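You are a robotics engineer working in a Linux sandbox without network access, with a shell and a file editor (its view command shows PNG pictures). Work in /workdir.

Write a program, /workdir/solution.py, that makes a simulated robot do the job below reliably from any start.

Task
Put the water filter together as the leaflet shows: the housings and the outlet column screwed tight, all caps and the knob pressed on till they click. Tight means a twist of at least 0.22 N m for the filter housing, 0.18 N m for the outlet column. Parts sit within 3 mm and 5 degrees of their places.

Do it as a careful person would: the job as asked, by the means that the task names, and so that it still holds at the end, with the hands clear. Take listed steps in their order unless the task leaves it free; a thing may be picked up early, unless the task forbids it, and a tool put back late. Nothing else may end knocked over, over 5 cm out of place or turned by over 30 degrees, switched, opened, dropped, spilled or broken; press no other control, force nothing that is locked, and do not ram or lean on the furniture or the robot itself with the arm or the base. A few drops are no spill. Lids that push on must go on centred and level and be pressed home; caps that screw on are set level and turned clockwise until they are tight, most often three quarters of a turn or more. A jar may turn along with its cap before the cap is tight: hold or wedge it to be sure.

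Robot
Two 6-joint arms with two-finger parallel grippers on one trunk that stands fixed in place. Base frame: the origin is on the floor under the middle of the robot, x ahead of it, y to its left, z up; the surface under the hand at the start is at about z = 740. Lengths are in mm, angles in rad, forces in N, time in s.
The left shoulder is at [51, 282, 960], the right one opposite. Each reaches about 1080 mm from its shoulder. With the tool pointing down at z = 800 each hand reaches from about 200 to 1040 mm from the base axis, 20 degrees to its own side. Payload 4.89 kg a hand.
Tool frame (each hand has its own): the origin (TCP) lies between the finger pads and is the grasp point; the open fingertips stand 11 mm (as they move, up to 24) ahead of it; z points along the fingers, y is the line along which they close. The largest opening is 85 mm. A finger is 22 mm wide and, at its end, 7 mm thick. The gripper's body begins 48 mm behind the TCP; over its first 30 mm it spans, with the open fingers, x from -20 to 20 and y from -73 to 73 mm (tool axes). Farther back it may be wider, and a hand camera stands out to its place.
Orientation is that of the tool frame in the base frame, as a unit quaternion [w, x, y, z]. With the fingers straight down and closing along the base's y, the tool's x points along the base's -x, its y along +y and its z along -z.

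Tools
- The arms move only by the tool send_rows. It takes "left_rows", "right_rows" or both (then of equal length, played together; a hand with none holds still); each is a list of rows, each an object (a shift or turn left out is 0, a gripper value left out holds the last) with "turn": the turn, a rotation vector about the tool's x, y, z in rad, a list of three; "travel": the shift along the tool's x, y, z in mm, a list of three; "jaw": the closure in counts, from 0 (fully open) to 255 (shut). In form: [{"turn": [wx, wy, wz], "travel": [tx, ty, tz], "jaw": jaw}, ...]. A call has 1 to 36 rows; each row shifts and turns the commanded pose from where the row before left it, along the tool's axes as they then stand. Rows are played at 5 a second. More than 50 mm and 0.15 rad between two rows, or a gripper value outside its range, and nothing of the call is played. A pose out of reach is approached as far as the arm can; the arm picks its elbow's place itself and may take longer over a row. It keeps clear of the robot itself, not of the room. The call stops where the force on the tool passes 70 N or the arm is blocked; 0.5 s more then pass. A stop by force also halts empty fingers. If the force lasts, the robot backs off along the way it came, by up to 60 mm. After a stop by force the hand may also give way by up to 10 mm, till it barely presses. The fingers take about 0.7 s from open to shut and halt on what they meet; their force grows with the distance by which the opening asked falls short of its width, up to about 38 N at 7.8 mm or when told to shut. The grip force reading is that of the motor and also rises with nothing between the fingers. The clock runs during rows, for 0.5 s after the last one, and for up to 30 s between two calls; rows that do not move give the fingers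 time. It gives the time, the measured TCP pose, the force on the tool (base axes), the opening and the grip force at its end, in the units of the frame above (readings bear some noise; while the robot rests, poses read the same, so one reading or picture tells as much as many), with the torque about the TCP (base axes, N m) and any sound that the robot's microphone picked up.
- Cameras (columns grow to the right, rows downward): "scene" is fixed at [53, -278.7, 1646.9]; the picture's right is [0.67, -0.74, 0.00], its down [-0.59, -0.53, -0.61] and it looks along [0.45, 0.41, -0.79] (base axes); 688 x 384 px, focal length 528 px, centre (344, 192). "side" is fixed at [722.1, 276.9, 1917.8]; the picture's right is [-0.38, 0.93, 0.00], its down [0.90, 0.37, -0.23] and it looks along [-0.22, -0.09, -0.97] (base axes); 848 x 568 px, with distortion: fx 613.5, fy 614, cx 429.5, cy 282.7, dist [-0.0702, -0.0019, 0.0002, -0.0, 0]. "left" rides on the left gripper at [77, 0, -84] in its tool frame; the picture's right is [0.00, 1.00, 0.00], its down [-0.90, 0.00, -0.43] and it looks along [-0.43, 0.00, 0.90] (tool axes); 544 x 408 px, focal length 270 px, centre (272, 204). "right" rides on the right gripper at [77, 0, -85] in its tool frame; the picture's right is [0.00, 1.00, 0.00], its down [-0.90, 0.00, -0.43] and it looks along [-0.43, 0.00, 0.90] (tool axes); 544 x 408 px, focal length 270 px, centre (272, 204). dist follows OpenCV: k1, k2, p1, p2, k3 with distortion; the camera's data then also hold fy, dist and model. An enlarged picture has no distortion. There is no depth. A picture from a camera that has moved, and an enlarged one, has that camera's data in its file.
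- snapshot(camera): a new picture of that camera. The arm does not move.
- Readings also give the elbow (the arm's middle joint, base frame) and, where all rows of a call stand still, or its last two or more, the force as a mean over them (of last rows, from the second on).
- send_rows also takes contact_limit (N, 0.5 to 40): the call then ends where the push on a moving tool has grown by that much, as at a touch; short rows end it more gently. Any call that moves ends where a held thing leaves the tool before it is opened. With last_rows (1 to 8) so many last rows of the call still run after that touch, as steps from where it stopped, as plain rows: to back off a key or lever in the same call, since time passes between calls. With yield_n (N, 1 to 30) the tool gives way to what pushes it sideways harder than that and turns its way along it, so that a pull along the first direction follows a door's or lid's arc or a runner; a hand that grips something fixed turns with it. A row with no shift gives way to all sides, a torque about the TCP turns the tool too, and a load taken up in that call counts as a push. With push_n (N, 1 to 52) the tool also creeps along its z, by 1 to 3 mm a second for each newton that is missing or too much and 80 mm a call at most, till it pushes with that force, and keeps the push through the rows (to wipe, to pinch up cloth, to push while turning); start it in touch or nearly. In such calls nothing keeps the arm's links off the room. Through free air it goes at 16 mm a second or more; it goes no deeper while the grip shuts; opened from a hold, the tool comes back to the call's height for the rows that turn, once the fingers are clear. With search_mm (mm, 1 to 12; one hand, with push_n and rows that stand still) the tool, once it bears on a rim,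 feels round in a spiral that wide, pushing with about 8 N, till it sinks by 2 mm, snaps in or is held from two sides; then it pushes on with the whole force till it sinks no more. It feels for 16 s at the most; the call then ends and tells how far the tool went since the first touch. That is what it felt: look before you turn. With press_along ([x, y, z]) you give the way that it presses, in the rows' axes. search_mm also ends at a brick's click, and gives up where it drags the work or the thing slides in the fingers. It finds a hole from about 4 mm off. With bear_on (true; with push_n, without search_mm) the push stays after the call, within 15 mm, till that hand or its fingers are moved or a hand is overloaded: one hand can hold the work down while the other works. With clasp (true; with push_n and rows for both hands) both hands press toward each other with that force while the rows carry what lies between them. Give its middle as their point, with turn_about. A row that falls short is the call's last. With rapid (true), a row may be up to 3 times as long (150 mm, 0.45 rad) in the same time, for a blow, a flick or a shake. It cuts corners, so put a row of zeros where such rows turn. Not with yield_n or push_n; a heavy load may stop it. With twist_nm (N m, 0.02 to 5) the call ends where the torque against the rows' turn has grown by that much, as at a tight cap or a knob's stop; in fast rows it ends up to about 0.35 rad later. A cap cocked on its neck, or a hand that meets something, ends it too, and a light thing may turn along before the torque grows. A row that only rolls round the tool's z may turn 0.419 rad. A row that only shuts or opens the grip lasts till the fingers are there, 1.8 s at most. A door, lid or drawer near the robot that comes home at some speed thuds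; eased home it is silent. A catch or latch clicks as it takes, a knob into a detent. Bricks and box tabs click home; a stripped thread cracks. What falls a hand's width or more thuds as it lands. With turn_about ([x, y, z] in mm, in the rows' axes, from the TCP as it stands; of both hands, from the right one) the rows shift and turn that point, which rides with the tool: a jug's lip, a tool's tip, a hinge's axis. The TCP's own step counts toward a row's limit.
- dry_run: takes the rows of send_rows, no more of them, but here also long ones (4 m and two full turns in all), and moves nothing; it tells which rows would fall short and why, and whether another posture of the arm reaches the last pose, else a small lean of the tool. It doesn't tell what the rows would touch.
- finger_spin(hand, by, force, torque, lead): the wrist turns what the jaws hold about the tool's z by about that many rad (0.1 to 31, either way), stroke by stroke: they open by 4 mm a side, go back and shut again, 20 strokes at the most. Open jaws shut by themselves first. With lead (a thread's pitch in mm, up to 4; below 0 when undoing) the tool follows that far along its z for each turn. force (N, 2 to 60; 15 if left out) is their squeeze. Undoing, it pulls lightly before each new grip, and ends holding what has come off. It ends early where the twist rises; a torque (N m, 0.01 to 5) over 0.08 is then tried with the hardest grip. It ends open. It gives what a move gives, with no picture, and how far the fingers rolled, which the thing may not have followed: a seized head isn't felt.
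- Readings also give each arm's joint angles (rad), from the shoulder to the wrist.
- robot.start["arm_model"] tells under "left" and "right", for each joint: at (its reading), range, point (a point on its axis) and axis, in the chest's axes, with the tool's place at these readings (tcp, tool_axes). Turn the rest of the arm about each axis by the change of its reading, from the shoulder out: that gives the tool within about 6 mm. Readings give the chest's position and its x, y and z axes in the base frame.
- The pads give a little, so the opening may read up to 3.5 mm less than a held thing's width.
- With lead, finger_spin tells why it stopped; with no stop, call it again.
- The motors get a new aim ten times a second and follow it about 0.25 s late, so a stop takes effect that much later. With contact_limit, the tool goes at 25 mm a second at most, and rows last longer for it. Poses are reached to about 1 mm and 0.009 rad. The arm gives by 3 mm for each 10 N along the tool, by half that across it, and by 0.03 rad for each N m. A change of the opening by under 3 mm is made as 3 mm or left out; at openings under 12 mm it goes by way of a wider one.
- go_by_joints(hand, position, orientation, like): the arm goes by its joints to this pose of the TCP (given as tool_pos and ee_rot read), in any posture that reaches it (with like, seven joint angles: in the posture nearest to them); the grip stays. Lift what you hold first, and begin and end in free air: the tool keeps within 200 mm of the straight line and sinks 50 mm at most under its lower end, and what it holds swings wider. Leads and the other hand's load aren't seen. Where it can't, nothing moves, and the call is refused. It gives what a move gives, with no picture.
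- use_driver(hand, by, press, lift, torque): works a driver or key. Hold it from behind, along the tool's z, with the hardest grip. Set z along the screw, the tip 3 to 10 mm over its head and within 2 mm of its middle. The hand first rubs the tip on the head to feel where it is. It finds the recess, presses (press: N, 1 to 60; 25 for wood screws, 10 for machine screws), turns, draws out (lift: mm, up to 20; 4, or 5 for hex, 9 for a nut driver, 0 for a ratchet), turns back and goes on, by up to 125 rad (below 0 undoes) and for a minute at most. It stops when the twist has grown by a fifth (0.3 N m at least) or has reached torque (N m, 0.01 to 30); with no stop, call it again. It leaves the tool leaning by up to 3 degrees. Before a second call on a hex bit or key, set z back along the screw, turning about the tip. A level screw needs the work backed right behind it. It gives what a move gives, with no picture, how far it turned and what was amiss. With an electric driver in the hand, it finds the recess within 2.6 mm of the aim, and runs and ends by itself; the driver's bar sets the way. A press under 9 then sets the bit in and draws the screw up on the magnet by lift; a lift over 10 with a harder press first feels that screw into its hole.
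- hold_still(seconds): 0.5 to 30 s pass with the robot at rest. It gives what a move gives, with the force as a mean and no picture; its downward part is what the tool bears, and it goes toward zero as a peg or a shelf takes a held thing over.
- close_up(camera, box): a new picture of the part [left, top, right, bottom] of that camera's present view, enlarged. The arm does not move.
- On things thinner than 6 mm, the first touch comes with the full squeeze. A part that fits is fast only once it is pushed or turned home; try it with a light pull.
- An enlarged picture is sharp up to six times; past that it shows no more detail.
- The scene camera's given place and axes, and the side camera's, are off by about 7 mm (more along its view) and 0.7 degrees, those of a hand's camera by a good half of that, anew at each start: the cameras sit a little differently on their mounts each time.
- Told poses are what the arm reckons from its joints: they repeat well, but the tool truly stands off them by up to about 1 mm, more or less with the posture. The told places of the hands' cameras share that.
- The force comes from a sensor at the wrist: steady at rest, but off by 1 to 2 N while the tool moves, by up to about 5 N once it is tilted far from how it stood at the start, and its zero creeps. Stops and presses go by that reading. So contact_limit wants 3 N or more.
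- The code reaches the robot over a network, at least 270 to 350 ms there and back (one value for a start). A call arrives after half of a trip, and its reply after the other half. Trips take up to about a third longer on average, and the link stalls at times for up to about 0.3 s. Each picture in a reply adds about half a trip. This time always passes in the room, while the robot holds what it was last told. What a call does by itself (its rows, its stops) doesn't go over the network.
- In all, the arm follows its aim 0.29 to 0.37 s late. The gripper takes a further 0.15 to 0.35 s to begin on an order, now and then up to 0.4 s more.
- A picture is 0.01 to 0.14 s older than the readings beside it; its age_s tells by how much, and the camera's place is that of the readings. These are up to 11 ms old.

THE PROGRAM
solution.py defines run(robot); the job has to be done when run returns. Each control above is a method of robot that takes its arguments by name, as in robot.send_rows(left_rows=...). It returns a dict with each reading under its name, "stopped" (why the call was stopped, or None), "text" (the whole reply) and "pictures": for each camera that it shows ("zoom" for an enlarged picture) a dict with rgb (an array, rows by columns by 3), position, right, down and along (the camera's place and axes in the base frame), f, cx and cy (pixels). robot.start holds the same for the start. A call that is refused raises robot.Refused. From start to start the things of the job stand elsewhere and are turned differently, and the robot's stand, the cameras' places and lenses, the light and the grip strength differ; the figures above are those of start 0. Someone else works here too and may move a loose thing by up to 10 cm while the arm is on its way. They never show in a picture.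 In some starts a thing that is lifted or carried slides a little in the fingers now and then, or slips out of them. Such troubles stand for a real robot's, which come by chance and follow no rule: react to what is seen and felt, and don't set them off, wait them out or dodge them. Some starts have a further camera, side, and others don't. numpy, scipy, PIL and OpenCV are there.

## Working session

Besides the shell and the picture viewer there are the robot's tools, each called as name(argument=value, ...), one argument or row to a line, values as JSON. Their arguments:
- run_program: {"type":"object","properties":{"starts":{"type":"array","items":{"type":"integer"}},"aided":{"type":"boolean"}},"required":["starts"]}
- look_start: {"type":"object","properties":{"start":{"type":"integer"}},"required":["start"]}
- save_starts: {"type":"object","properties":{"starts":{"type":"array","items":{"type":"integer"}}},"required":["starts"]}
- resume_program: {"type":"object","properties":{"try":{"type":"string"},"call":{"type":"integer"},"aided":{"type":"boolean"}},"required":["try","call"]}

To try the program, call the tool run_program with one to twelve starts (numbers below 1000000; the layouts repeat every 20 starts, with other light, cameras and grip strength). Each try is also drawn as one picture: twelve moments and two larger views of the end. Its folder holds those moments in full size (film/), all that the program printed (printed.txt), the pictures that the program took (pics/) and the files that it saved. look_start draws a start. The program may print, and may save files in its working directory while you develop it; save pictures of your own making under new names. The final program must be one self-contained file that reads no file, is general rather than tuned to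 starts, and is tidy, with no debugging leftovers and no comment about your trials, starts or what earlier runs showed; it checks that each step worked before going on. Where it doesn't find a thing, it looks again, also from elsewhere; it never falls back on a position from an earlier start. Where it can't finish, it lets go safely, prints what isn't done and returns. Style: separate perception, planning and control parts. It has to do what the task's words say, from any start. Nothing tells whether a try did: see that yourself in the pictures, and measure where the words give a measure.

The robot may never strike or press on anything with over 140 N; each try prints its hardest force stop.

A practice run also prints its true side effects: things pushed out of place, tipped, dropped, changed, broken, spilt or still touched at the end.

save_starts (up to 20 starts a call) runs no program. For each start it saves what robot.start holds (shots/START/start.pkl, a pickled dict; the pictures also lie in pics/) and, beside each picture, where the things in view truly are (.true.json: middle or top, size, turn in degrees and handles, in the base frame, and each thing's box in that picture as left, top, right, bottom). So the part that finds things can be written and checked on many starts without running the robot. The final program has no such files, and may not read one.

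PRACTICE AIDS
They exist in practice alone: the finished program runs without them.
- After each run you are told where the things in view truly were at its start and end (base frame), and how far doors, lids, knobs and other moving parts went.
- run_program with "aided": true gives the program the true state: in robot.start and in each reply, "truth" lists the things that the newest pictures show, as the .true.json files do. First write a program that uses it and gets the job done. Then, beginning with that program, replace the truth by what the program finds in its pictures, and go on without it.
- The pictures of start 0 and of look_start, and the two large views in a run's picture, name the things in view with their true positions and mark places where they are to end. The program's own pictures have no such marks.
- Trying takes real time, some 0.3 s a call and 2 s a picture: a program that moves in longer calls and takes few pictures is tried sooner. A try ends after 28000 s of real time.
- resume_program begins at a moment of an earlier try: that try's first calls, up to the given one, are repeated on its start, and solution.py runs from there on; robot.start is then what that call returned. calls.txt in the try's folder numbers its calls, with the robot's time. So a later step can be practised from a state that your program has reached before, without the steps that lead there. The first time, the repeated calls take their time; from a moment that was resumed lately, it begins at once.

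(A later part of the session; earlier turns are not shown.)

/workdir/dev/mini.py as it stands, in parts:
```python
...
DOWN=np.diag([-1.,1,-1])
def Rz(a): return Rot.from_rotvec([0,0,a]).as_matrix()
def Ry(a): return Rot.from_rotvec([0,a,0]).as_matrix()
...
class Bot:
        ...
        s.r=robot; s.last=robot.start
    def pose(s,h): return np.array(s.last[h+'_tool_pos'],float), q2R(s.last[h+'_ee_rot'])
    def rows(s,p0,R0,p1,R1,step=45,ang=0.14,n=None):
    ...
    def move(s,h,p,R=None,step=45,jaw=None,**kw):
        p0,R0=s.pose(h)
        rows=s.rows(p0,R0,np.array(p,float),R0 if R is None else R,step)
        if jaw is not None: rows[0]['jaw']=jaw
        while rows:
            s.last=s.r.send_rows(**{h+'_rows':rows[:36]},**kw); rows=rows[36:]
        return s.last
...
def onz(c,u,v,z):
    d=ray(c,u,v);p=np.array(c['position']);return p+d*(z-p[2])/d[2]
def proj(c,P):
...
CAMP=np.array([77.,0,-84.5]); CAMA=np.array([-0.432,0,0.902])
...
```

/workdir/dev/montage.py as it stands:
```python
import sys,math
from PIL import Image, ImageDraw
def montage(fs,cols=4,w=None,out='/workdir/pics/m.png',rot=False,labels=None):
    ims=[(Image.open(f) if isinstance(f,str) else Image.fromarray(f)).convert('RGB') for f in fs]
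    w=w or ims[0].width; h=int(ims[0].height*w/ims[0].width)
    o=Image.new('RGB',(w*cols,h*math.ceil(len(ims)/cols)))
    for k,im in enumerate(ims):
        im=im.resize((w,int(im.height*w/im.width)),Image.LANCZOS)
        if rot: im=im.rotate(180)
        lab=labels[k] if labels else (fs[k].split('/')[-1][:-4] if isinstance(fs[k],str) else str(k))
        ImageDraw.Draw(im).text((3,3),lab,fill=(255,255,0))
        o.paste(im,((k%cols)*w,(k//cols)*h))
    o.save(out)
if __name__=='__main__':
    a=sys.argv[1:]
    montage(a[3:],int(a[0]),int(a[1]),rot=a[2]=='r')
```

```bash
cd /workdir
cat dev/mini.py > solution.py; cat >> solution.py <<'E'
def run(robot):
    b=Bot(robot); D={'start':{k:v for k,v in robot.start.items() if k not in('text',)},'survey':[],'cal':[]}
    base=[t for t in robot.start['truth'] if t['name']=='filter base'][0]
    c=np.array(base['centre']); yaw=math.radians(base['yaw']); e=np.array([math.cos(yaw),math.sin(yaw),0])
    if e[1]>0: e=-e
    def rd(): return {k:v for k,v in b.last.items() if k not in('text','pictures','truth')}
    def up(h): 
        p,R=b.pose(h); b.move(h,[p[0],p[1],1100],DOWN)
    up('left');up('right')
    b.move('right',[360,-420,1100],DOWN)
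    for h,pts in(('left',[(600,200),(600,560),(360,560),(360,200)]),('right',[(360,-330),(600,-330),(600,-60),(360,-60)])):
        for x,y in pts:
            b.move(h,[x,y,1100],Ry(0.12)@DOWN)
            D['survey'].append((h,robot.snapshot(camera=h)['pictures'][h],rd()))
        t=c+e*(0 if h=='left' else 84); t[2]=788
        b.move(h,[t[0]-40,t[1],1080],DOWN)
        for k,(z,angs) in enumerate(((960,(-1.6,0,1.6)),(860,(1.6,0,-1.6)))):
            for a in angs:
                b.move(h,[t[0],t[1],z],Rz(a)@DOWN)
                b.last=robot.send_rows(**{h+'_rows':[{}]})
                s=robot.snapshot(camera=h)['pictures'][h] if a==angs[0] else s
                p,R=b.pose(h)
                v=R.T@(t-p)-CAMP; dd=v@CAMA
                u0=272+270*v[1]/dd; v0=204+270*(v@np.array([-.902,0,-.432]))/dd
                w=max(46,270*50/dd)
                D['cal'].append((h,robot.close_up(camera=h,box=[u0-w,v0-w*.75,u0+w,v0+w*.75])['pictures']['zoom'],rd(),k))
                if k==0: D['cal'].append((h,robot.close_up(camera=h,box=[136,70,408,274])['pictures']['zoom'],rd(),k))
        b.move(h,[t[0]-40,t[1],1100],DOWN)
        b.move(h,[360,520 if h=='left' else -420,1100],DOWN)
    pickle.dump(D,open('data.pkl','wb'))
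E
```

```text
(no output)
```

run_program(
  starts=[0,1,2,3,4,5,6,7,8,9],
  aided=true,
)

```text
start 0: the program ran to its end; ended at 108 s after 71 calls; force stops 0; side effects: none; picture: runs/006_start0/film.png
truly, at the start (base frame, mm): filter base middle [601.0, 201.0, 764.0], turned -93.0 degrees; housing seal middle [423.0, 315.0, 758.0], turned -91.0 degrees; riser pipe middle [580.0, -19.0, 798.0], turned -97.0 degrees; sediment cartridge middle [500.0, 402.0, 776.0], turned -151.0 degrees; housing seal middle [422.0, 227.0, 758.0], turned -91.0 degrees; riser pipe middle [625.0, -25.0, 798.0], turned -97.0 degrees; carbon cartridge middle [377.0, 402.0, 776.0], turned -26.0 degrees; housing seal middle [421.0, 139.0, 758.0], turned -91.0 degrees; riser pipe middle [669.0, -30.0, 798.0], turned -97.0 degrees; resin cartridge middle [655.0, 647.0, 776.0], turned 54.0 degrees; outlet washer middle [421.0, 72.0, 758.0], turned -91.0 degrees; filter spout middle [836.0, -128.0, 760.0], turned 60.0 degrees; retainer cap middle [695.0, 91.0, 748.0], turned -136.0 degrees; filter housing middle [408.0, 516.0, 769.0], turned -53.0 degrees; retainer cap middle [484.0, -5.0, 748.0], turned 131.0 degrees; filter housing middle [563.0, 621.0, 769.0], turned -74.0 degrees
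truly, at the end (base frame, mm): filter base middle [601.0, 201.0, 764.0], turned -93.0 degrees; housing seal middle [423.0, 315.0, 758.0], turned -91.0 degrees; riser pipe middle [580.0, -19.0, 798.0], turned -97.0 degrees; sediment cartridge middle [500.0, 402.0, 776.0], turned -151.0 degrees; housing seal middle [422.0, 227.0, 758.0], turned -91.0 degrees; riser pipe middle [625.0, -25.0, 798.0], turned -97.0 degrees; carbon cartridge middle [377.0, 402.0, 776.0], turned -26.0 degrees; housing seal middle [421.0, 139.0, 758.0], turned -91.0 degrees; riser pipe middle [669.0, -30.0, 798.0], turned -97.0 degrees; resin cartridge middle [655.0, 647.0, 776.0], turned 54.0 degrees; outlet washer middle [421.0, 72.0, 758.0], turned -91.0 degrees; filter spout middle [836.0, -128.0, 760.0], turned 60.0 degrees; retainer cap middle [695.0, 91.0, 748.0], turned -136.0 degrees; filter housing middle [408.0, 516.0, 769.0], turned -53.0 degrees; retainer cap middle [484.0, -5.0, 748.0], turned 131.0 degrees; filter housing middle [563.0, 621.0, 769.0], turned -74.0 degrees

start 1: the program ran to its end; ended at 105 s after 71 calls; force stops 0; side effects: none; picture: runs/006_start1/film.png
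truly, at the start (base frame, mm): filter base middle [582.0, 200.0, 764.0], turned -86.0 degrees; housing seal middle [440.0, 261.0, 758.0], turned -103.0 degrees; riser pipe middle [526.0, -22.0, 798.0], turned -100.0 degrees; sediment cartridge middle [324.0, 415.0, 776.0], turned -108.0 degrees; housing seal middle [420.0, 175.0, 758.0], turned -103.0 degrees; riser pipe middle [571.0, -29.0, 798.0], turned -100.0 degrees; carbon cartridge middle [662.0, 631.0, 776.0], turned 62.0 degrees; housing seal middle [400.0, 90.0, 758.0], turned -103.0 degrees; riser pipe middle [615.0, -36.0, 798.0], turned -100.0 degrees; resin cartridge middle [470.0, 656.0, 776.0], turned -80.0 degrees; outlet washer middle [384.0, 24.0, 758.0], turned -103.0 degrees; filter spout middle [526.0, -95.0, 760.0], turned -86.0 degrees; retainer cap middle [648.0, -226.0, 748.0], turned 49.0 degrees; filter housing middle [539.0, 482.0, 769.0], turned 102.0 degrees; retainer cap middle [764.0, -119.0, 748.0], turned 106.0 degrees; filter housing middle [422.0, 430.0, 769.0], turned 13.0 degrees
truly, at the end (base frame, mm): filter base middle [582.0, 200.0, 764.0], turned -86.0 degrees; housing seal middle [440.0, 261.0, 758.0], turned -103.0 degrees; riser pipe middle [526.0, -22.0, 798.0], turned -100.0 degrees; sediment cartridge middle [324.0, 415.0, 776.0], turned -108.0 degrees; housing seal middle [420.0, 175.0, 758.0], turned -103.0 degrees; riser pipe middle [571.0, -29.0, 798.0], turned -100.0 degrees; carbon cartridge middle [662.0, 631.0, 776.0], turned 62.0 degrees; housing seal middle [400.0, 90.0, 758.0], turned -103.0 degrees; riser pipe middle [615.0, -36.0, 798.0], turned -100.0 degrees; resin cartridge middle [470.0, 656.0, 776.0], turned -80.0 degrees; outlet washer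 middle [384.0, 24.0, 758.0], turned -103.0 degrees; filter spout middle [526.0, -95.0, 760.0], turned -86.0 degrees; retainer cap middle [648.0, -226.0, 748.0], turned 49.0 degrees; filter housing middle [539.0, 482.0, 769.0], turned 102.0 degrees; retainer cap middle [764.0, -119.0, 748.0], turned 106.0 degrees; filter housing middle [422.0, 430.0, 769.0], turned 13.0 degrees

start 2: the program ran to its end; ended at 106 s after 71 calls; force stops 0; side effects: none; picture: runs/006_start2/film.png
truly, at the start (base frame, mm): filter base middle [613.0, 153.0, 764.0], turned 81.0 degrees; housing seal middle [471.0, 264.0, 758.0], turned -91.0 degrees; riser pipe middle [542.0, -101.0, 798.0], turned -79.0 degrees; sediment cartridge middle [390.0, 210.0, 776.0], turned 65.0 degrees; housing seal middle [470.0, 176.0, 758.0], turned -91.0 degrees; riser pipe middle [586.0, -92.0, 798.0], turned -79.0 degrees; carbon cartridge middle [381.0, 299.0, 776.0], turned -51.0 degrees; housing seal middle [468.0, 88.0, 758.0], turned -91.0 degrees; riser pipe middle [630.0, -84.0, 798.0], turned -79.0 degrees; resin cartridge middle [708.0, 441.0, 776.0], turned 7.0 degrees; outlet washer middle [467.0, 21.0, 758.0], turned -91.0 degrees; filter spout middle [646.0, -202.0, 760.0], turned -99.0 degrees; retainer cap middle [461.0, -49.0, 748.0], turned -71.0 degrees; filter housing middle [452.0, 423.0, 769.0], turned -54.0 degrees; retainer cap middle [394.0, -167.0, 748.0], turned 125.0 degrees; filter housing middle [408.0, 561.0, 769.0], turned -9.0 degrees
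truly, at the end (base frame, mm): filter base middle [613.0, 153.0, 764.0], turned 81.0 degrees; housing seal middle [471.0, 264.0, 758.0], turned -91.0 degrees; riser pipe middle [542.0, -101.0, 798.0], turned -79.0 degrees; sediment cartridge middle [390.0, 210.0, 776.0], turned 65.0 degrees; housing seal middle [470.0, 176.0, 758.0], turned -91.0 degrees; riser pipe middle [586.0, -92.0, 798.0], turned -79.0 degrees; carbon cartridge middle [381.0, 299.0, 776.0], turned -51.0 degrees; housing seal middle [468.0, 88.0, 758.0], turned -91.0 degrees; riser pipe middle [630.0, -84.0, 798.0], turned -79.0 degrees; resin cartridge middle [708.0, 441.0, 776.0], turned 7.0 degrees; outlet washer middle [467.0, 21.0, 758.0], turned -91.0 degrees; filter spout middle [646.0, -202.0, 760.0], turned -99.0 degrees; retainer cap middle [461.0, -49.0, 748.0], turned -71.0 degrees; filter housing middle [452.0, 423.0, 769.0], turned -54.0 degrees; retainer cap middle [394.0, -167.0, 748.0], turned 125.0 degrees; filter housing middle [408.0, 561.0, 769.0], turned -9.0 degrees

start 3: the program ran to its end; ended at 105 s after 71 calls; force stops 0; side effects: none; picture: runs/006_start3/film.png
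truly, at the start (base frame, mm): filter base middle [600.0, 159.0, 764.0], turned -83.0 degrees; housing seal middle [421.0, 337.0, 758.0], turned -80.0 degrees; riser pipe middle [527.0, -69.0, 798.0], turned -103.0 degrees; sediment cartridge middle [335.0, 109.0, 776.0], turned 39.0 degrees; housing seal middle [437.0, 251.0, 758.0], turned -80.0 degrees; riser pipe middle [571.0, -79.0, 798.0], turned -103.0 degrees; carbon cartridge middle [569.0, 451.0, 776.0], turned 149.0 degrees; housing seal middle [452.0, 164.0, 758.0], turned -80.0 degrees; riser pipe middle [614.0, -89.0, 798.0], turned -103.0 degrees; resin cartridge middle [439.0, 592.0, 776.0], turned -26.0 degrees; outlet washer middle [464.0, 98.0, 758.0], turned -80.0 degrees; filter spout middle [401.0, -21.0, 760.0], turned 58.0 degrees; retainer cap middle [488.0, -163.0, 748.0], turned -48.0 degrees; filter housing middle [450.0, 476.0, 769.0], turned -174.0 degrees; retainer cap middle [429.0, -121.0, 748.0], turned -107.0 degrees; filter housing middle [632.0, 601.0, 769.0], turned -34.0 degrees
truly, at the end (base frame, mm): filter base middle [600.0, 159.0, 764.0], turned -83.0 degrees; housing seal middle [421.0, 337.0, 758.0], turned -80.0 degrees; riser pipe middle [527.0, -69.0, 798.0], turned -103.0 degrees; sediment cartridge middle [335.0, 109.0, 776.0], turned 39.0 degrees; housing seal middle [437.0, 251.0, 758.0], turned -80.0 degrees; riser pipe middle [571.0, -79.0, 798.0], turned -103.0 degrees; carbon cartridge middle [569.0, 451.0, 776.0], turned 149.0 degrees; housing seal middle [452.0, 164.0, 758.0], turned -80.0 degrees; riser pipe middle [614.0, -89.0, 798.0], turned -103.0 degrees; resin cartridge middle [439.0, 592.0, 776.0], turned -26.0 degrees; outlet washer middle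 [464.0, 98.0, 758.0], turned -80.0 degrees; filter spout middle [401.0, -21.0, 760.0], turned 58.0 degrees; retainer cap middle [488.0, -163.0, 748.0], turned -48.0 degrees; filter housing middle [450.0, 476.0, 769.0], turned -174.0 degrees; retainer cap middle [429.0, -121.0, 748.0], turned -107.0 degrees; filter housing middle [632.0, 601.0, 769.0], turned -34.0 degrees

start 4: the program ran to its end; ended at 106 s after 71 calls; force stops 0; side effects: none; picture: runs/006_start4/film.png
truly, at the start (base frame, mm): filter base middle [493.0, 197.0, 764.0], turned -89.0 degrees; housing seal middle [300.0, 339.0, 758.0], turned -89.0 degrees; riser pipe middle [437.0, -30.0, 798.0], turned -90.0 degrees; sediment cartridge middle [219.0, 355.0, 776.0], turned 19.0 degrees; housing seal middle [302.0, 251.0, 758.0], turned -89.0 degrees; riser pipe middle [482.0, -30.0, 798.0], turned -90.0 degrees; carbon cartridge middle [281.0, 561.0, 776.0], turned -177.0 degrees; housing seal middle [304.0, 163.0, 758.0], turned -89.0 degrees; riser pipe middle [527.0, -30.0, 798.0], turned -90.0 degrees; resin cartridge middle [210.0, 281.0, 776.0], turned -179.0 degrees; outlet washer middle [306.0, 97.0, 758.0], turned -89.0 degrees; filter spout middle [377.0, -88.0, 760.0], turned -94.0 degrees; retainer cap middle [470.0, -179.0, 748.0], turned 14.0 degrees; filter housing middle [455.0, 644.0, 769.0], turned -104.0 degrees; retainer cap middle [388.0, -175.0, 748.0], turned -105.0 degrees; filter housing middle [330.0, 488.0, 769.0], turned 175.0 degrees
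truly, at the end (base frame, mm): filter base middle [493.0, 197.0, 764.0], turned -89.0 degrees; housing seal middle [300.0, 339.0, 758.0], turned -89.0 degrees; riser pipe middle [437.0, -30.0, 798.0], turned -90.0 degrees; sediment cartridge middle [219.0, 355.0, 776.0], turned 19.0 degrees; housing seal middle [302.0, 251.0, 758.0], turned -89.0 degrees; riser pipe middle [482.0, -30.0, 798.0], turned -90.0 degrees; carbon cartridge middle [281.0, 561.0, 776.0], turned -177.0 degrees; housing seal middle [304.0, 163.0, 758.0], turned -89.0 degrees; riser pipe middle [527.0, -30.0, 798.0], turned -90.0 degrees; resin cartridge middle [210.0, 281.0, 776.0], turned -179.0 degrees; outlet washer middle [306.0, 97.0, 758.0], turned -89.0 degrees; filter spout middle [377.0, -88.0, 760.0], turned -94.0 degrees; retainer cap middle [470.0, -179.0, 748.0], turned 14.0 degrees; filter housing middle [455.0, 644.0, 769.0], turned -104.0 degrees; retainer cap middle [388.0, -175.0, 748.0], turned -105.0 degrees; filter housing middle [330.0, 488.0, 769.0], turned 175.0 degrees

start 5: the program ran to its end; ended at 101 s after 71 calls; force stops 0; side effects: none; picture: runs/006_start5/film.png
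truly, at the start (base frame, mm): filter base middle [517.0, 57.0, 764.0], turned -95.0 degrees; housing seal middle [376.0, 205.0, 758.0], turned -89.0 degrees; riser pipe middle [467.0, -214.0, 798.0], turned -86.0 degrees; sediment cartridge middle [296.0, 225.0, 776.0], turned 124.0 degrees; housing seal middle [377.0, 117.0, 758.0], turned -89.0 degrees; riser pipe middle [512.0, -210.0, 798.0], turned -86.0 degrees; carbon cartridge middle [420.0, 435.0, 776.0], turned -33.0 degrees; housing seal middle [378.0, 29.0, 758.0], turned -89.0 degrees; riser pipe middle [557.0, -207.0, 798.0], turned -86.0 degrees; resin cartridge middle [605.0, 339.0, 776.0], turned 21.0 degrees; outlet washer middle [379.0, -38.0, 758.0], turned -89.0 degrees; filter spout middle [342.0, -180.0, 760.0], turned -169.0 degrees; retainer cap middle [345.0, -295.0, 748.0], turned -64.0 degrees; filter housing middle [459.0, 323.0, 769.0], turned 10.0 degrees; retainer cap middle [467.0, -336.0, 748.0], turned -167.0 degrees; filter housing middle [520.0, 472.0, 769.0], turned 110.0 degrees
truly, at the end (base frame, mm): filter base middle [517.0, 57.0, 764.0], turned -95.0 degrees; housing seal middle [376.0, 205.0, 758.0], turned -89.0 degrees; riser pipe middle [467.0, -214.0, 798.0], turned -86.0 degrees; sediment cartridge middle [296.0, 225.0, 776.0], turned 124.0 degrees; housing seal middle [377.0, 117.0, 758.0], turned -89.0 degrees; riser pipe middle [512.0, -210.0, 798.0], turned -86.0 degrees; carbon cartridge middle [420.0, 435.0, 776.0], turned -33.0 degrees; housing seal middle [378.0, 29.0, 758.0], turned -89.0 degrees; riser pipe middle [557.0, -207.0, 798.0], turned -86.0 degrees; resin cartridge middle [605.0, 339.0, 776.0], turned 21.0 degrees; outlet washer middle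 [379.0, -38.0, 758.0], turned -89.0 degrees; filter spout middle [342.0, -180.0, 760.0], turned -169.0 degrees; retainer cap middle [345.0, -295.0, 748.0], turned -64.0 degrees; filter housing middle [459.0, 323.0, 769.0], turned 10.0 degrees; retainer cap middle [467.0, -336.0, 748.0], turned -167.0 degrees; filter housing middle [520.0, 472.0, 769.0], turned 110.0 degrees

start 6: the program ran to its end; ended at 108 s after 71 calls; force stops 0; side effects: none; picture: runs/006_start6/film.png
truly, at the start (base frame, mm): filter base middle [516.0, 246.0, 764.0], turned -90.0 degrees; housing seal middle [412.0, 369.0, 758.0], turned -89.0 degrees; riser pipe middle [463.0, -40.0, 798.0], turned -60.0 degrees; sediment cartridge middle [485.0, 624.0, 776.0], turned 175.0 degrees; housing seal middle [413.0, 281.0, 758.0], turned -89.0 degrees; riser pipe middle [502.0, -18.0, 798.0], turned -60.0 degrees; carbon cartridge middle [381.0, 483.0, 776.0], turned 165.0 degrees; housing seal middle [414.0, 193.0, 758.0], turned -89.0 degrees; riser pipe middle [542.0, 5.0, 798.0], turned -60.0 degrees; resin cartridge middle [455.0, 485.0, 776.0], turned -94.0 degrees; outlet washer middle [415.0, 126.0, 758.0], turned -89.0 degrees; filter spout middle [362.0, -148.0, 760.0], turned 172.0 degrees; retainer cap middle [341.0, 73.0, 748.0], turned 28.0 degrees; filter housing middle [377.0, 622.0, 769.0], turned -69.0 degrees; retainer cap middle [453.0, -148.0, 748.0], turned -80.0 degrees; filter housing middle [322.0, 382.0, 769.0], turned 85.0 degrees
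truly, at the end (base frame, mm): filter base middle [516.0, 246.0, 764.0], turned -90.0 degrees; housing seal middle [412.0, 369.0, 758.0], turned -89.0 degrees; riser pipe middle [463.0, -40.0, 798.0], turned -60.0 degrees; sediment cartridge middle [485.0, 624.0, 776.0], turned 175.0 degrees; housing seal middle [413.0, 281.0, 758.0], turned -89.0 degrees; riser pipe middle [502.0, -18.0, 798.0], turned -60.0 degrees; carbon cartridge middle [381.0, 483.0, 776.0], turned 165.0 degrees; housing seal middle [414.0, 193.0, 758.0], turned -89.0 degrees; riser pipe middle [542.0, 5.0, 798.0], turned -60.0 degrees; resin cartridge middle [455.0, 485.0, 776.0], turned -94.0 degrees; outlet washer middle [415.0, 126.0, 758.0], turned -89.0 degrees; filter spout middle [362.0, -148.0, 760.0], turned 172.0 degrees; retainer cap middle [341.0, 73.0, 748.0], turned 28.0 degrees; filter housing middle [377.0, 622.0, 769.0], turned -69.0 degrees; retainer cap middle [453.0, -148.0, 748.0], turned -80.0 degrees; filter housing middle [322.0, 382.0, 769.0], turned 85.0 degrees

start 7: the program ran to its end; ended at 109 s after 71 calls; force stops 0; side effects: none; picture: runs/006_start7/film.png
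truly, at the start (base frame, mm): filter base middle [450.0, 237.0, 764.0], turned -82.0 degrees; housing seal middle [295.0, 373.0, 758.0], turned -84.0 degrees; riser pipe middle [444.0, -2.0, 798.0], turned -82.0 degrees; sediment cartridge middle [637.0, 508.0, 776.0], turned 21.0 degrees; housing seal middle [303.0, 285.0, 758.0], turned -84.0 degrees; riser pipe middle [489.0, 4.0, 798.0], turned -82.0 degrees; carbon cartridge middle [194.0, 273.0, 776.0], turned -28.0 degrees; housing seal middle [312.0, 198.0, 758.0], turned -84.0 degrees; riser pipe middle [534.0, 10.0, 798.0], turned -82.0 degrees; resin cartridge middle [329.0, 486.0, 776.0], turned -10.0 degrees; outlet washer middle [319.0, 131.0, 758.0], turned -84.0 degrees; filter spout middle [450.0, -170.0, 760.0], turned 74.0 degrees; retainer cap middle [286.0, 59.0, 748.0], turned -103.0 degrees; filter housing middle [484.0, 495.0, 769.0], turned -148.0 degrees; retainer cap middle [334.0, -130.0, 748.0], turned 114.0 degrees; filter housing middle [292.0, 570.0, 769.0], turned 165.0 degrees
truly, at the end (base frame, mm): filter base middle [450.0, 237.0, 764.0], turned -82.0 degrees; housing seal middle [295.0, 373.0, 758.0], turned -84.0 degrees; riser pipe middle [444.0, -2.0, 798.0], turned -82.0 degrees; sediment cartridge middle [637.0, 508.0, 776.0], turned 21.0 degrees; housing seal middle [303.0, 285.0, 758.0], turned -84.0 degrees; riser pipe middle [489.0, 4.0, 798.0], turned -82.0 degrees; carbon cartridge middle [194.0, 273.0, 776.0], turned -28.0 degrees; housing seal middle [312.0, 198.0, 758.0], turned -84.0 degrees; riser pipe middle [534.0, 10.0, 798.0], turned -82.0 degrees; resin cartridge middle [329.0, 486.0, 776.0], turned -10.0 degrees; outlet washer middle [319.0,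 131.0, 758.0], turned -84.0 degrees; filter spout middle [450.0, -170.0, 760.0], turned 74.0 degrees; retainer cap middle [286.0, 59.0, 748.0], turned -103.0 degrees; filter housing middle [484.0, 495.0, 769.0], turned -148.0 degrees; retainer cap middle [334.0, -130.0, 748.0], turned 114.0 degrees; filter housing middle [292.0, 570.0, 769.0], turned 165.0 degrees

start 8: the program ran to its end; ended at 105 s after 71 calls; force stops 0; side effects: none; picture: runs/006_start8/film.png
truly, at the start (base frame, mm): filter base middle [553.0, 139.0, 764.0], turned -91.0 degrees; housing seal middle [319.0, 240.0, 758.0], turned -87.0 degrees; riser pipe middle [413.0, -158.0, 798.0], turned -63.0 degrees; sediment cartridge middle [589.0, 459.0, 776.0], turned -162.0 degrees; housing seal middle [323.0, 152.0, 758.0], turned -87.0 degrees; riser pipe middle [453.0, -137.0, 798.0], turned -63.0 degrees; carbon cartridge middle [712.0, 435.0, 776.0], turned 101.0 degrees; housing seal middle [328.0, 64.0, 758.0], turned -87.0 degrees; riser pipe middle [493.0, -116.0, 798.0], turned -63.0 degrees; resin cartridge middle [425.0, 180.0, 776.0], turned -1.0 degrees; outlet washer middle [331.0, -2.0, 758.0], turned -87.0 degrees; filter spout middle [698.0, -187.0, 760.0], turned -60.0 degrees; retainer cap middle [332.0, -218.0, 748.0], turned 9.0 degrees; filter housing middle [347.0, 516.0, 769.0], turned -45.0 degrees; retainer cap middle [272.0, -200.0, 748.0], turned -35.0 degrees; filter housing middle [489.0, 399.0, 769.0], turned -108.0 degrees
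truly, at the end (base frame, mm): filter base middle [553.0, 139.0, 764.0], turned -91.0 degrees; housing seal middle [319.0, 240.0, 758.0], turned -87.0 degrees; riser pipe middle [413.0, -158.0, 798.0], turned -63.0 degrees; sediment cartridge middle [589.0, 459.0, 776.0], turned -162.0 degrees; housing seal middle [323.0, 152.0, 758.0], turned -87.0 degrees; riser pipe middle [453.0, -137.0, 798.0], turned -63.0 degrees; carbon cartridge middle [712.0, 435.0, 776.0], turned 101.0 degrees; housing seal middle [328.0, 64.0, 758.0], turned -87.0 degrees; riser pipe middle [493.0, -116.0, 798.0], turned -63.0 degrees; resin cartridge middle [425.0, 180.0, 776.0], turned -1.0 degrees; outlet washer middle [331.0, -2.0, 758.0], turned -87.0 degrees; filter spout middle [698.0, -187.0, 760.0], turned -60.0 degrees; retainer cap middle [332.0, -218.0, 748.0], turned 9.0 degrees; filter housing middle [347.0, 516.0, 769.0], turned -45.0 degrees; retainer cap middle [272.0, -200.0, 748.0], turned -35.0 degrees; filter housing middle [489.0, 399.0, 769.0], turned -108.0 degrees

start 9: the program ran to its end; ended at 111 s after 71 calls; force stops 0; side effects: none; picture: runs/006_start9/film.png
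truly, at the start (base frame, mm): filter base middle [598.0, 265.0, 764.0], turned -89.0 degrees; housing seal middle [489.0, 432.0, 758.0], turned -91.0 degrees; riser pipe middle [589.0, 35.0, 798.0], turned -89.0 degrees; sediment cartridge middle [483.0, 571.0, 776.0], turned 169.0 degrees; housing seal middle [488.0, 344.0, 758.0], turned -91.0 degrees; riser pipe middle [634.0, 36.0, 798.0], turned -89.0 degrees; carbon cartridge middle [570.0, 500.0, 776.0], turned -136.0 degrees; housing seal middle [487.0, 256.0, 758.0], turned -91.0 degrees; riser pipe middle [679.0, 36.0, 798.0], turned -89.0 degrees; resin cartridge middle [644.0, 536.0, 776.0], turned 135.0 degrees; outlet washer middle [486.0, 190.0, 758.0], turned -91.0 degrees; filter spout middle [703.0, -127.0, 760.0], turned 106.0 degrees; retainer cap middle [496.0, -156.0, 748.0], turned 144.0 degrees; filter housing middle [383.0, 712.0, 769.0], turned -3.0 degrees; retainer cap middle [372.0, 320.0, 748.0], turned -87.0 degrees; filter housing middle [380.0, 470.0, 769.0], turned 120.0 degrees
truly, at the end (base frame, mm): filter base middle [598.0, 265.0, 764.0], turned -89.0 degrees; housing seal middle [489.0, 432.0, 758.0], turned -91.0 degrees; riser pipe middle [589.0, 35.0, 798.0], turned -89.0 degrees; sediment cartridge middle [483.0, 571.0, 776.0], turned 169.0 degrees; housing seal middle [488.0, 344.0, 758.0], turned -91.0 degrees; riser pipe middle [634.0, 36.0, 798.0], turned -89.0 degrees; carbon cartridge middle [570.0, 500.0, 776.0], turned -136.0 degrees; housing seal middle [487.0, 256.0, 758.0], turned -91.0 degrees; riser pipe middle [679.0, 36.0, 798.0], turned -89.0 degrees; resin cartridge middle [644.0, 536.0, 776.0], turned 135.0 degrees; outlet washer middle [486.0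, 190.0, 758.0], turned -91.0 degrees; filter spout middle [703.0, -127.0, 760.0], turned 106.0 degrees; retainer cap middle [496.0, -156.0, 748.0], turned 144.0 degrees; filter housing middle [383.0, 712.0, 769.0], turned -3.0 degrees; retainer cap middle [372.0, 320.0, 748.0], turned -87.0 degrees; filter housing middle [380.0, 470.0, 769.0], turned 120.0 degrees
```

```bash
ls /workdir/runs
```

```text
002_start0
003_start0
004_start0
005_start0
006_start0
006_start1
006_start2
006_start3
006_start4
006_start5
006_start6
006_start7
006_start8
006_start9
```

```bash
cd /workdir
python3 - <<'E'
import pickle,sys,cv2,numpy as np
sys.path.insert(0,'dev')
from montage import montage
D=pickle.load(open('runs/006_start6/data.pkl','rb'))
montage([p['rgb'] for h,p,r in D['survey']]+[p['rgb'] for h,p,r,k in D['cal'][:2]+D['cal'][6:8]],4,480)
E
```

```text
(no output)
```

View /workdir/pics/m.png

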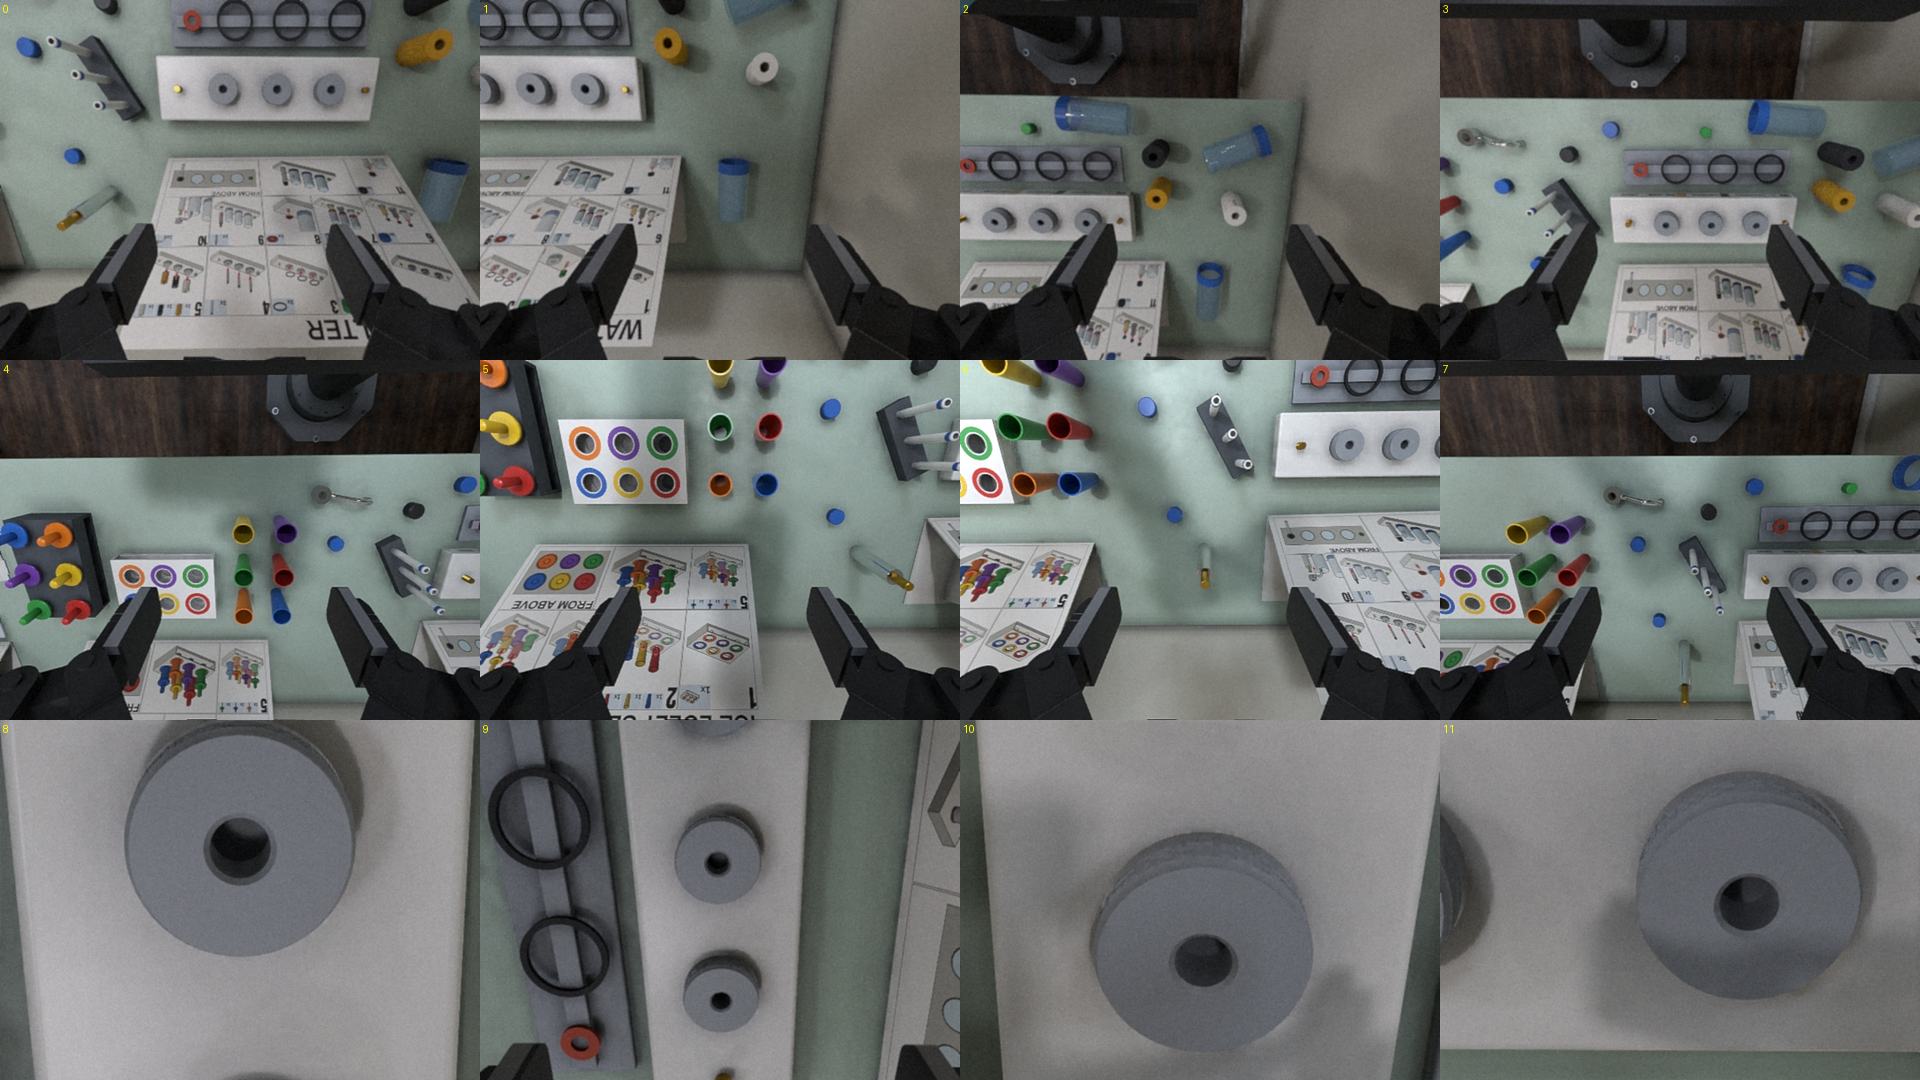

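```bash
mkdir -p /workdir/src && cd /workdir && cat > src/00_head.py <<'E'
"""Puts the water filter together as its leaflet shows.

The file has four parts: the kit's geometry, perception, planning and control.
Lengths are in mm and angles in rad, in the robot's base frame unless said otherwise.
"""
import math
from dataclasses import dataclass, field, replace

import cv2
import numpy as np
from scipy import ndimage
from scipy.optimize import least_squares
from scipy.spatial.transform import Rotation

TABLE_Z = 740.0
UP = np.array([0.0, 0.0, 1.0])
DOWN = np.diag([-1.0, 1.0, -1.0])
HANDS = ("left", "right")


def unit(v):
    v = np.asarray(v, float)
    return v / np.linalg.norm(v, axis=-1, keepdims=True)


def turn(vector):
    return Rotation.from_rotvec(vector).as_matrix()


def turn_of(matrix):
    return Rotation.from_matrix(matrix).as_rotvec()


def heading(yaw):
    return np.array([math.cos(yaw), math.sin(yaw), 0.0])


def yaw_of(v):
    return math.atan2(v[1], v[0])


def wrap(angle):
    return (angle + math.pi) % (2 * math.pi) - math.pi


def at_height(p, z):
    return np.array([p[0], p[1], z], float)


def flat_distance(a, b):
    return math.hypot(a[0] - b[0], a[1] - b[1])


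def turn_onto(a, b):
    """The least rotation that takes direction a to direction b."""
    axis = np.cross(a, b)
    sine = np.linalg.norm(axis)
    if sine < 1e-9:
        other = UP if abs(a[2]) < 0.9 else heading(0)
        return np.eye(3) if a @ b > 0 else turn(math.pi * unit(np.cross(a, other)))
    return turn(axis / sine * math.atan2(sine, a @ b))


@dataclass
class Pose:
    p: np.ndarray
    R: np.ndarray = field(default_factory=lambda: np.eye(3))

    def __matmul__(self, other):
        return Pose(self.p + self.R @ other.p, self.R @ other.R)

    def inverse(self):
        return Pose(-self.R.T @ self.p, self.R.T)

    def to_world(self, points):
        return np.asarray(points, float) @ self.R.T + self.p

    def to_local(self, points):
        return (np.asarray(points, float) - self.p) @ self.R

    def shifted(self, by):
        return Pose(self.p + by, self.R)

    @property
    def axis(self):
        return self.R[:, 2]

    @property
    def lean(self):
        return math.acos(np.clip(self.R[2, 2], -1, 1))
E
cat > dev/v0.py <<'E'
exec(open('/workdir/src/00_head.py').read())
import pickle
class View:
    def __init__(s,pic,fix=None):
        s.told=Pose(np.array(pic['position'],float),Rotation.from_matrix(np.array([pic['right'],pic['down'],pic['along']]).T).as_matrix())
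        s.pose=s.told@fix if fix else s.told
        s.f=pic['f']; s.c=np.array([pic['cx']-.5,pic['cy']-.5]); s.rgb=pic['rgb']
    def project(s,P,pose=None):
        q=(pose or s.pose).to_local(P); return s.c+s.f*q[...,:2]/q[...,2:]
    def ray(s,uv):
        q=np.append((np.array(uv)-s.c)/s.f,1); return unit(s.pose.R@q)
    def onz(s,uv,z):
        d=s.ray(uv); return s.pose.p+d*(z-s.pose.p[2])/d[2]
def grad(rgb,sig=1.0):
    im=cv2.GaussianBlur(rgb.astype(np.float32),(0,0),sig)
    return cv2.Sobel(im,-1,1,0,ksize=1)/2,cv2.Sobel(im,-1,0,1,ksize=1)/2
def samp(im,uv): return cv2.remap(im,uv[...,0].astype(np.float32),uv[...,1].astype(np.float32),cv2.INTER_CUBIC)
def edges(v,uv,n,k):
    gx,gy=grad(v.rgb); d=np.arange(-k,k+.01,.25); t=np.stack([-n[:,1],n[:,0]],1)
    g=0
    for o in(-2,0,2):
        q=uv[:,None]+d[None,:,None]*n[:,None]+o*t[:,None]
        g=g+samp(gx,q)*n[:,0,None,None]+samp(gy,q)*n[:,1,None,None]
    m=np.linalg.norm(g,axis=2)/3; i=m.argmax(1)
    return uv+d[i][:,None]*n,m.max(1),(i>0)&(i<len(d)-1)
def circ(c,r,a): return np.array(c)+r*np.stack([np.cos(a),np.sin(a),0*a],1)
E
cat > dev/cal0.py <<'E'
exec(open('/workdir/dev/v0.py').read())
import sys
for st in map(int,sys.argv[1:]):
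  D=pickle.load(open(f'/workdir/runs/006_start{st}/data.pkl','rb'))
  for hand in HANDS:
    obs=[]
    for h,pic,rd,k in D['cal']:
        if h!=hand or abs(pic['f']-541)<2: continue
        v=View(pic); t=np.array(rd[h+'_tool_pos']); t[2]=788
        g=cv2.GaussianBlur(v.rgb.mean(2).astype(np.float32),(0,0),6); y,x=np.unravel_index(g[60:-60,120:-120].argmin(),(288,304)); 
        c=v.onz([x+120,y+60],784); c[2]=788
        a=np.linspace(0,2*np.pi,90,endpoint=False)
        best=None
        gx,gy=grad(v.rgb,2)
        for dx in np.arange(-5,5,.4):
          for dy in np.arange(-5,5,.4):
            s=0
            for r in(6.7,23):
                uv=v.project(circ(c+[dx,dy,0],r,a)); s+=np.sqrt(np.hypot(samp(gx,uv[None]),samp(gy,uv[None])).sum(2)).sum()
            if best is None or s>best[0]: best=(s,c+[dx,dy,0])
        c=best[1]; O=[]
        for j,r in enumerate((6.7,23)):
            P=circ(c,r,a); uv=v.project(P); tt=unit(v.project(circ(c,r,a+.01))-uv); n=np.stack([tt[:,1],-tt[:,0]],1)
            e,m,ok=edges(v,uv,n,7)
            away=(P-c)@unit((c-v.pose.p)*[1,1,0])/r
            ok&=(away>0.1) if j==1 else True
            O.append((e[ok],j))
        obs.append((v,O,k,c))
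    def res(x):
        fix=Pose(x[:3],turn(x[3:6])); out=[]
        for v,O,k,c in obs:
            pose=v.told@fix
            for e,j in O:
                q=np.c_[(e-v.c)/v.f,np.ones(len(e))]@pose.R.T; P=pose.p+q*((x[8]-pose.p[2])/q[:,2])[:,None]
                out.append((np.hypot(*(P[:,:2]-x[6:8]-k*x[11:13]).T)-x[9+j])/0.05)
        return np.concatenate(out+[x[:3]/4,x[3:6]/.007,x[11:13]/.05,[(x[8]-788)/.1]])
    x=least_squares(res,np.r_[np.zeros(6),obs[0][3],6.7,23,0,0],loss='soft_l1').x
    r=res(x)*.05
    print(st,hand,x[:3].round(2),np.degrees(x[3:6]).round(2),x[6:].round(2),np.median(abs(r)).round(3))
E
python3 dev/cal0.py 0 1 2 3 6
```

```text
0 left [1.44 0.63 1.17] [ 0.82 -0.37  0.03] [ 6.0159e+02  2.1462e+02  7.8813e+02  6.1800e+00  2.2950e+01 -2.2000e-01
 -6.0000e-02] 0.056
0 right [-2.21  1.41  9.36] [-0.08  0.21 -0.52] [ 5.9743e+02  1.2889e+02  7.8803e+02  6.2000e+00  2.2960e+01 -1.0000e-01
  5.0000e-02] 0.068
1 left [-1.59  1.05 -2.3 ] [-0.09  0.77 -1.34] [ 5.7985e+02  2.1419e+02  7.8807e+02  6.1900e+00  2.3050e+01  6.0000e-02
 -1.0000e-02] 0.075
1 right [-22.94   6.17  -0.04] [  0.58   7.23 -15.16] [ 5.8345e+02  1.2601e+02  7.8806e+02  6.1500e+00  2.2720e+01 -2.0000e-02
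  1.8000e-01] 0.084
2 left [2.16 4.99 4.16] [ 0.03  0.53 -0.4 ] [ 6.1072e+02  1.3981e+02  7.8802e+02  6.2400e+00  2.2970e+01  3.1000e-01
 -2.0000e-02] 0.089
2 right [-6.02  3.19 -2.91] [ 0.45 -0.26 -0.11] [ 5.9811e+02  5.3910e+01  7.8809e+02  6.2500e+00  2.2670e+01  3.0000e-02
 -3.0000e-02] 0.126
3 left [ 4.29 -0.72  2.9 ] [ 0.26 -0.15  0.92] [ 5.9906e+02  1.7255e+02  7.8800e+02  6.1900e+00  2.3080e+01 -9.0000e-02
 -1.7000e-01] 0.075
3 right [ 3.18  1.77 -3.36] [-0.17 -1.62  3.17] [ 6.1033e+02  8.7990e+01  7.8802e+02  6.2200e+00  2.3260e+01 -1.9000e-01
 -1.2000e-01] 0.074
6 left [-10.24   2.27   1.22] [ 0.81  3.07 -6.46] [ 5.1368e+02  2.5859e+02  7.8799e+02  6.1900e+00  2.3020e+01  1.2000e-01
 -6.0000e-02] 0.088
6 right [ 9.22 -2.41  0.53] [-0.13 -3.64  6.72] [5.1723e+02 1.7275e+02 7.8794e+02 6.1800e+00 2.3070e+01 4.1000e-01
 3.9000e-01] 0.057
```

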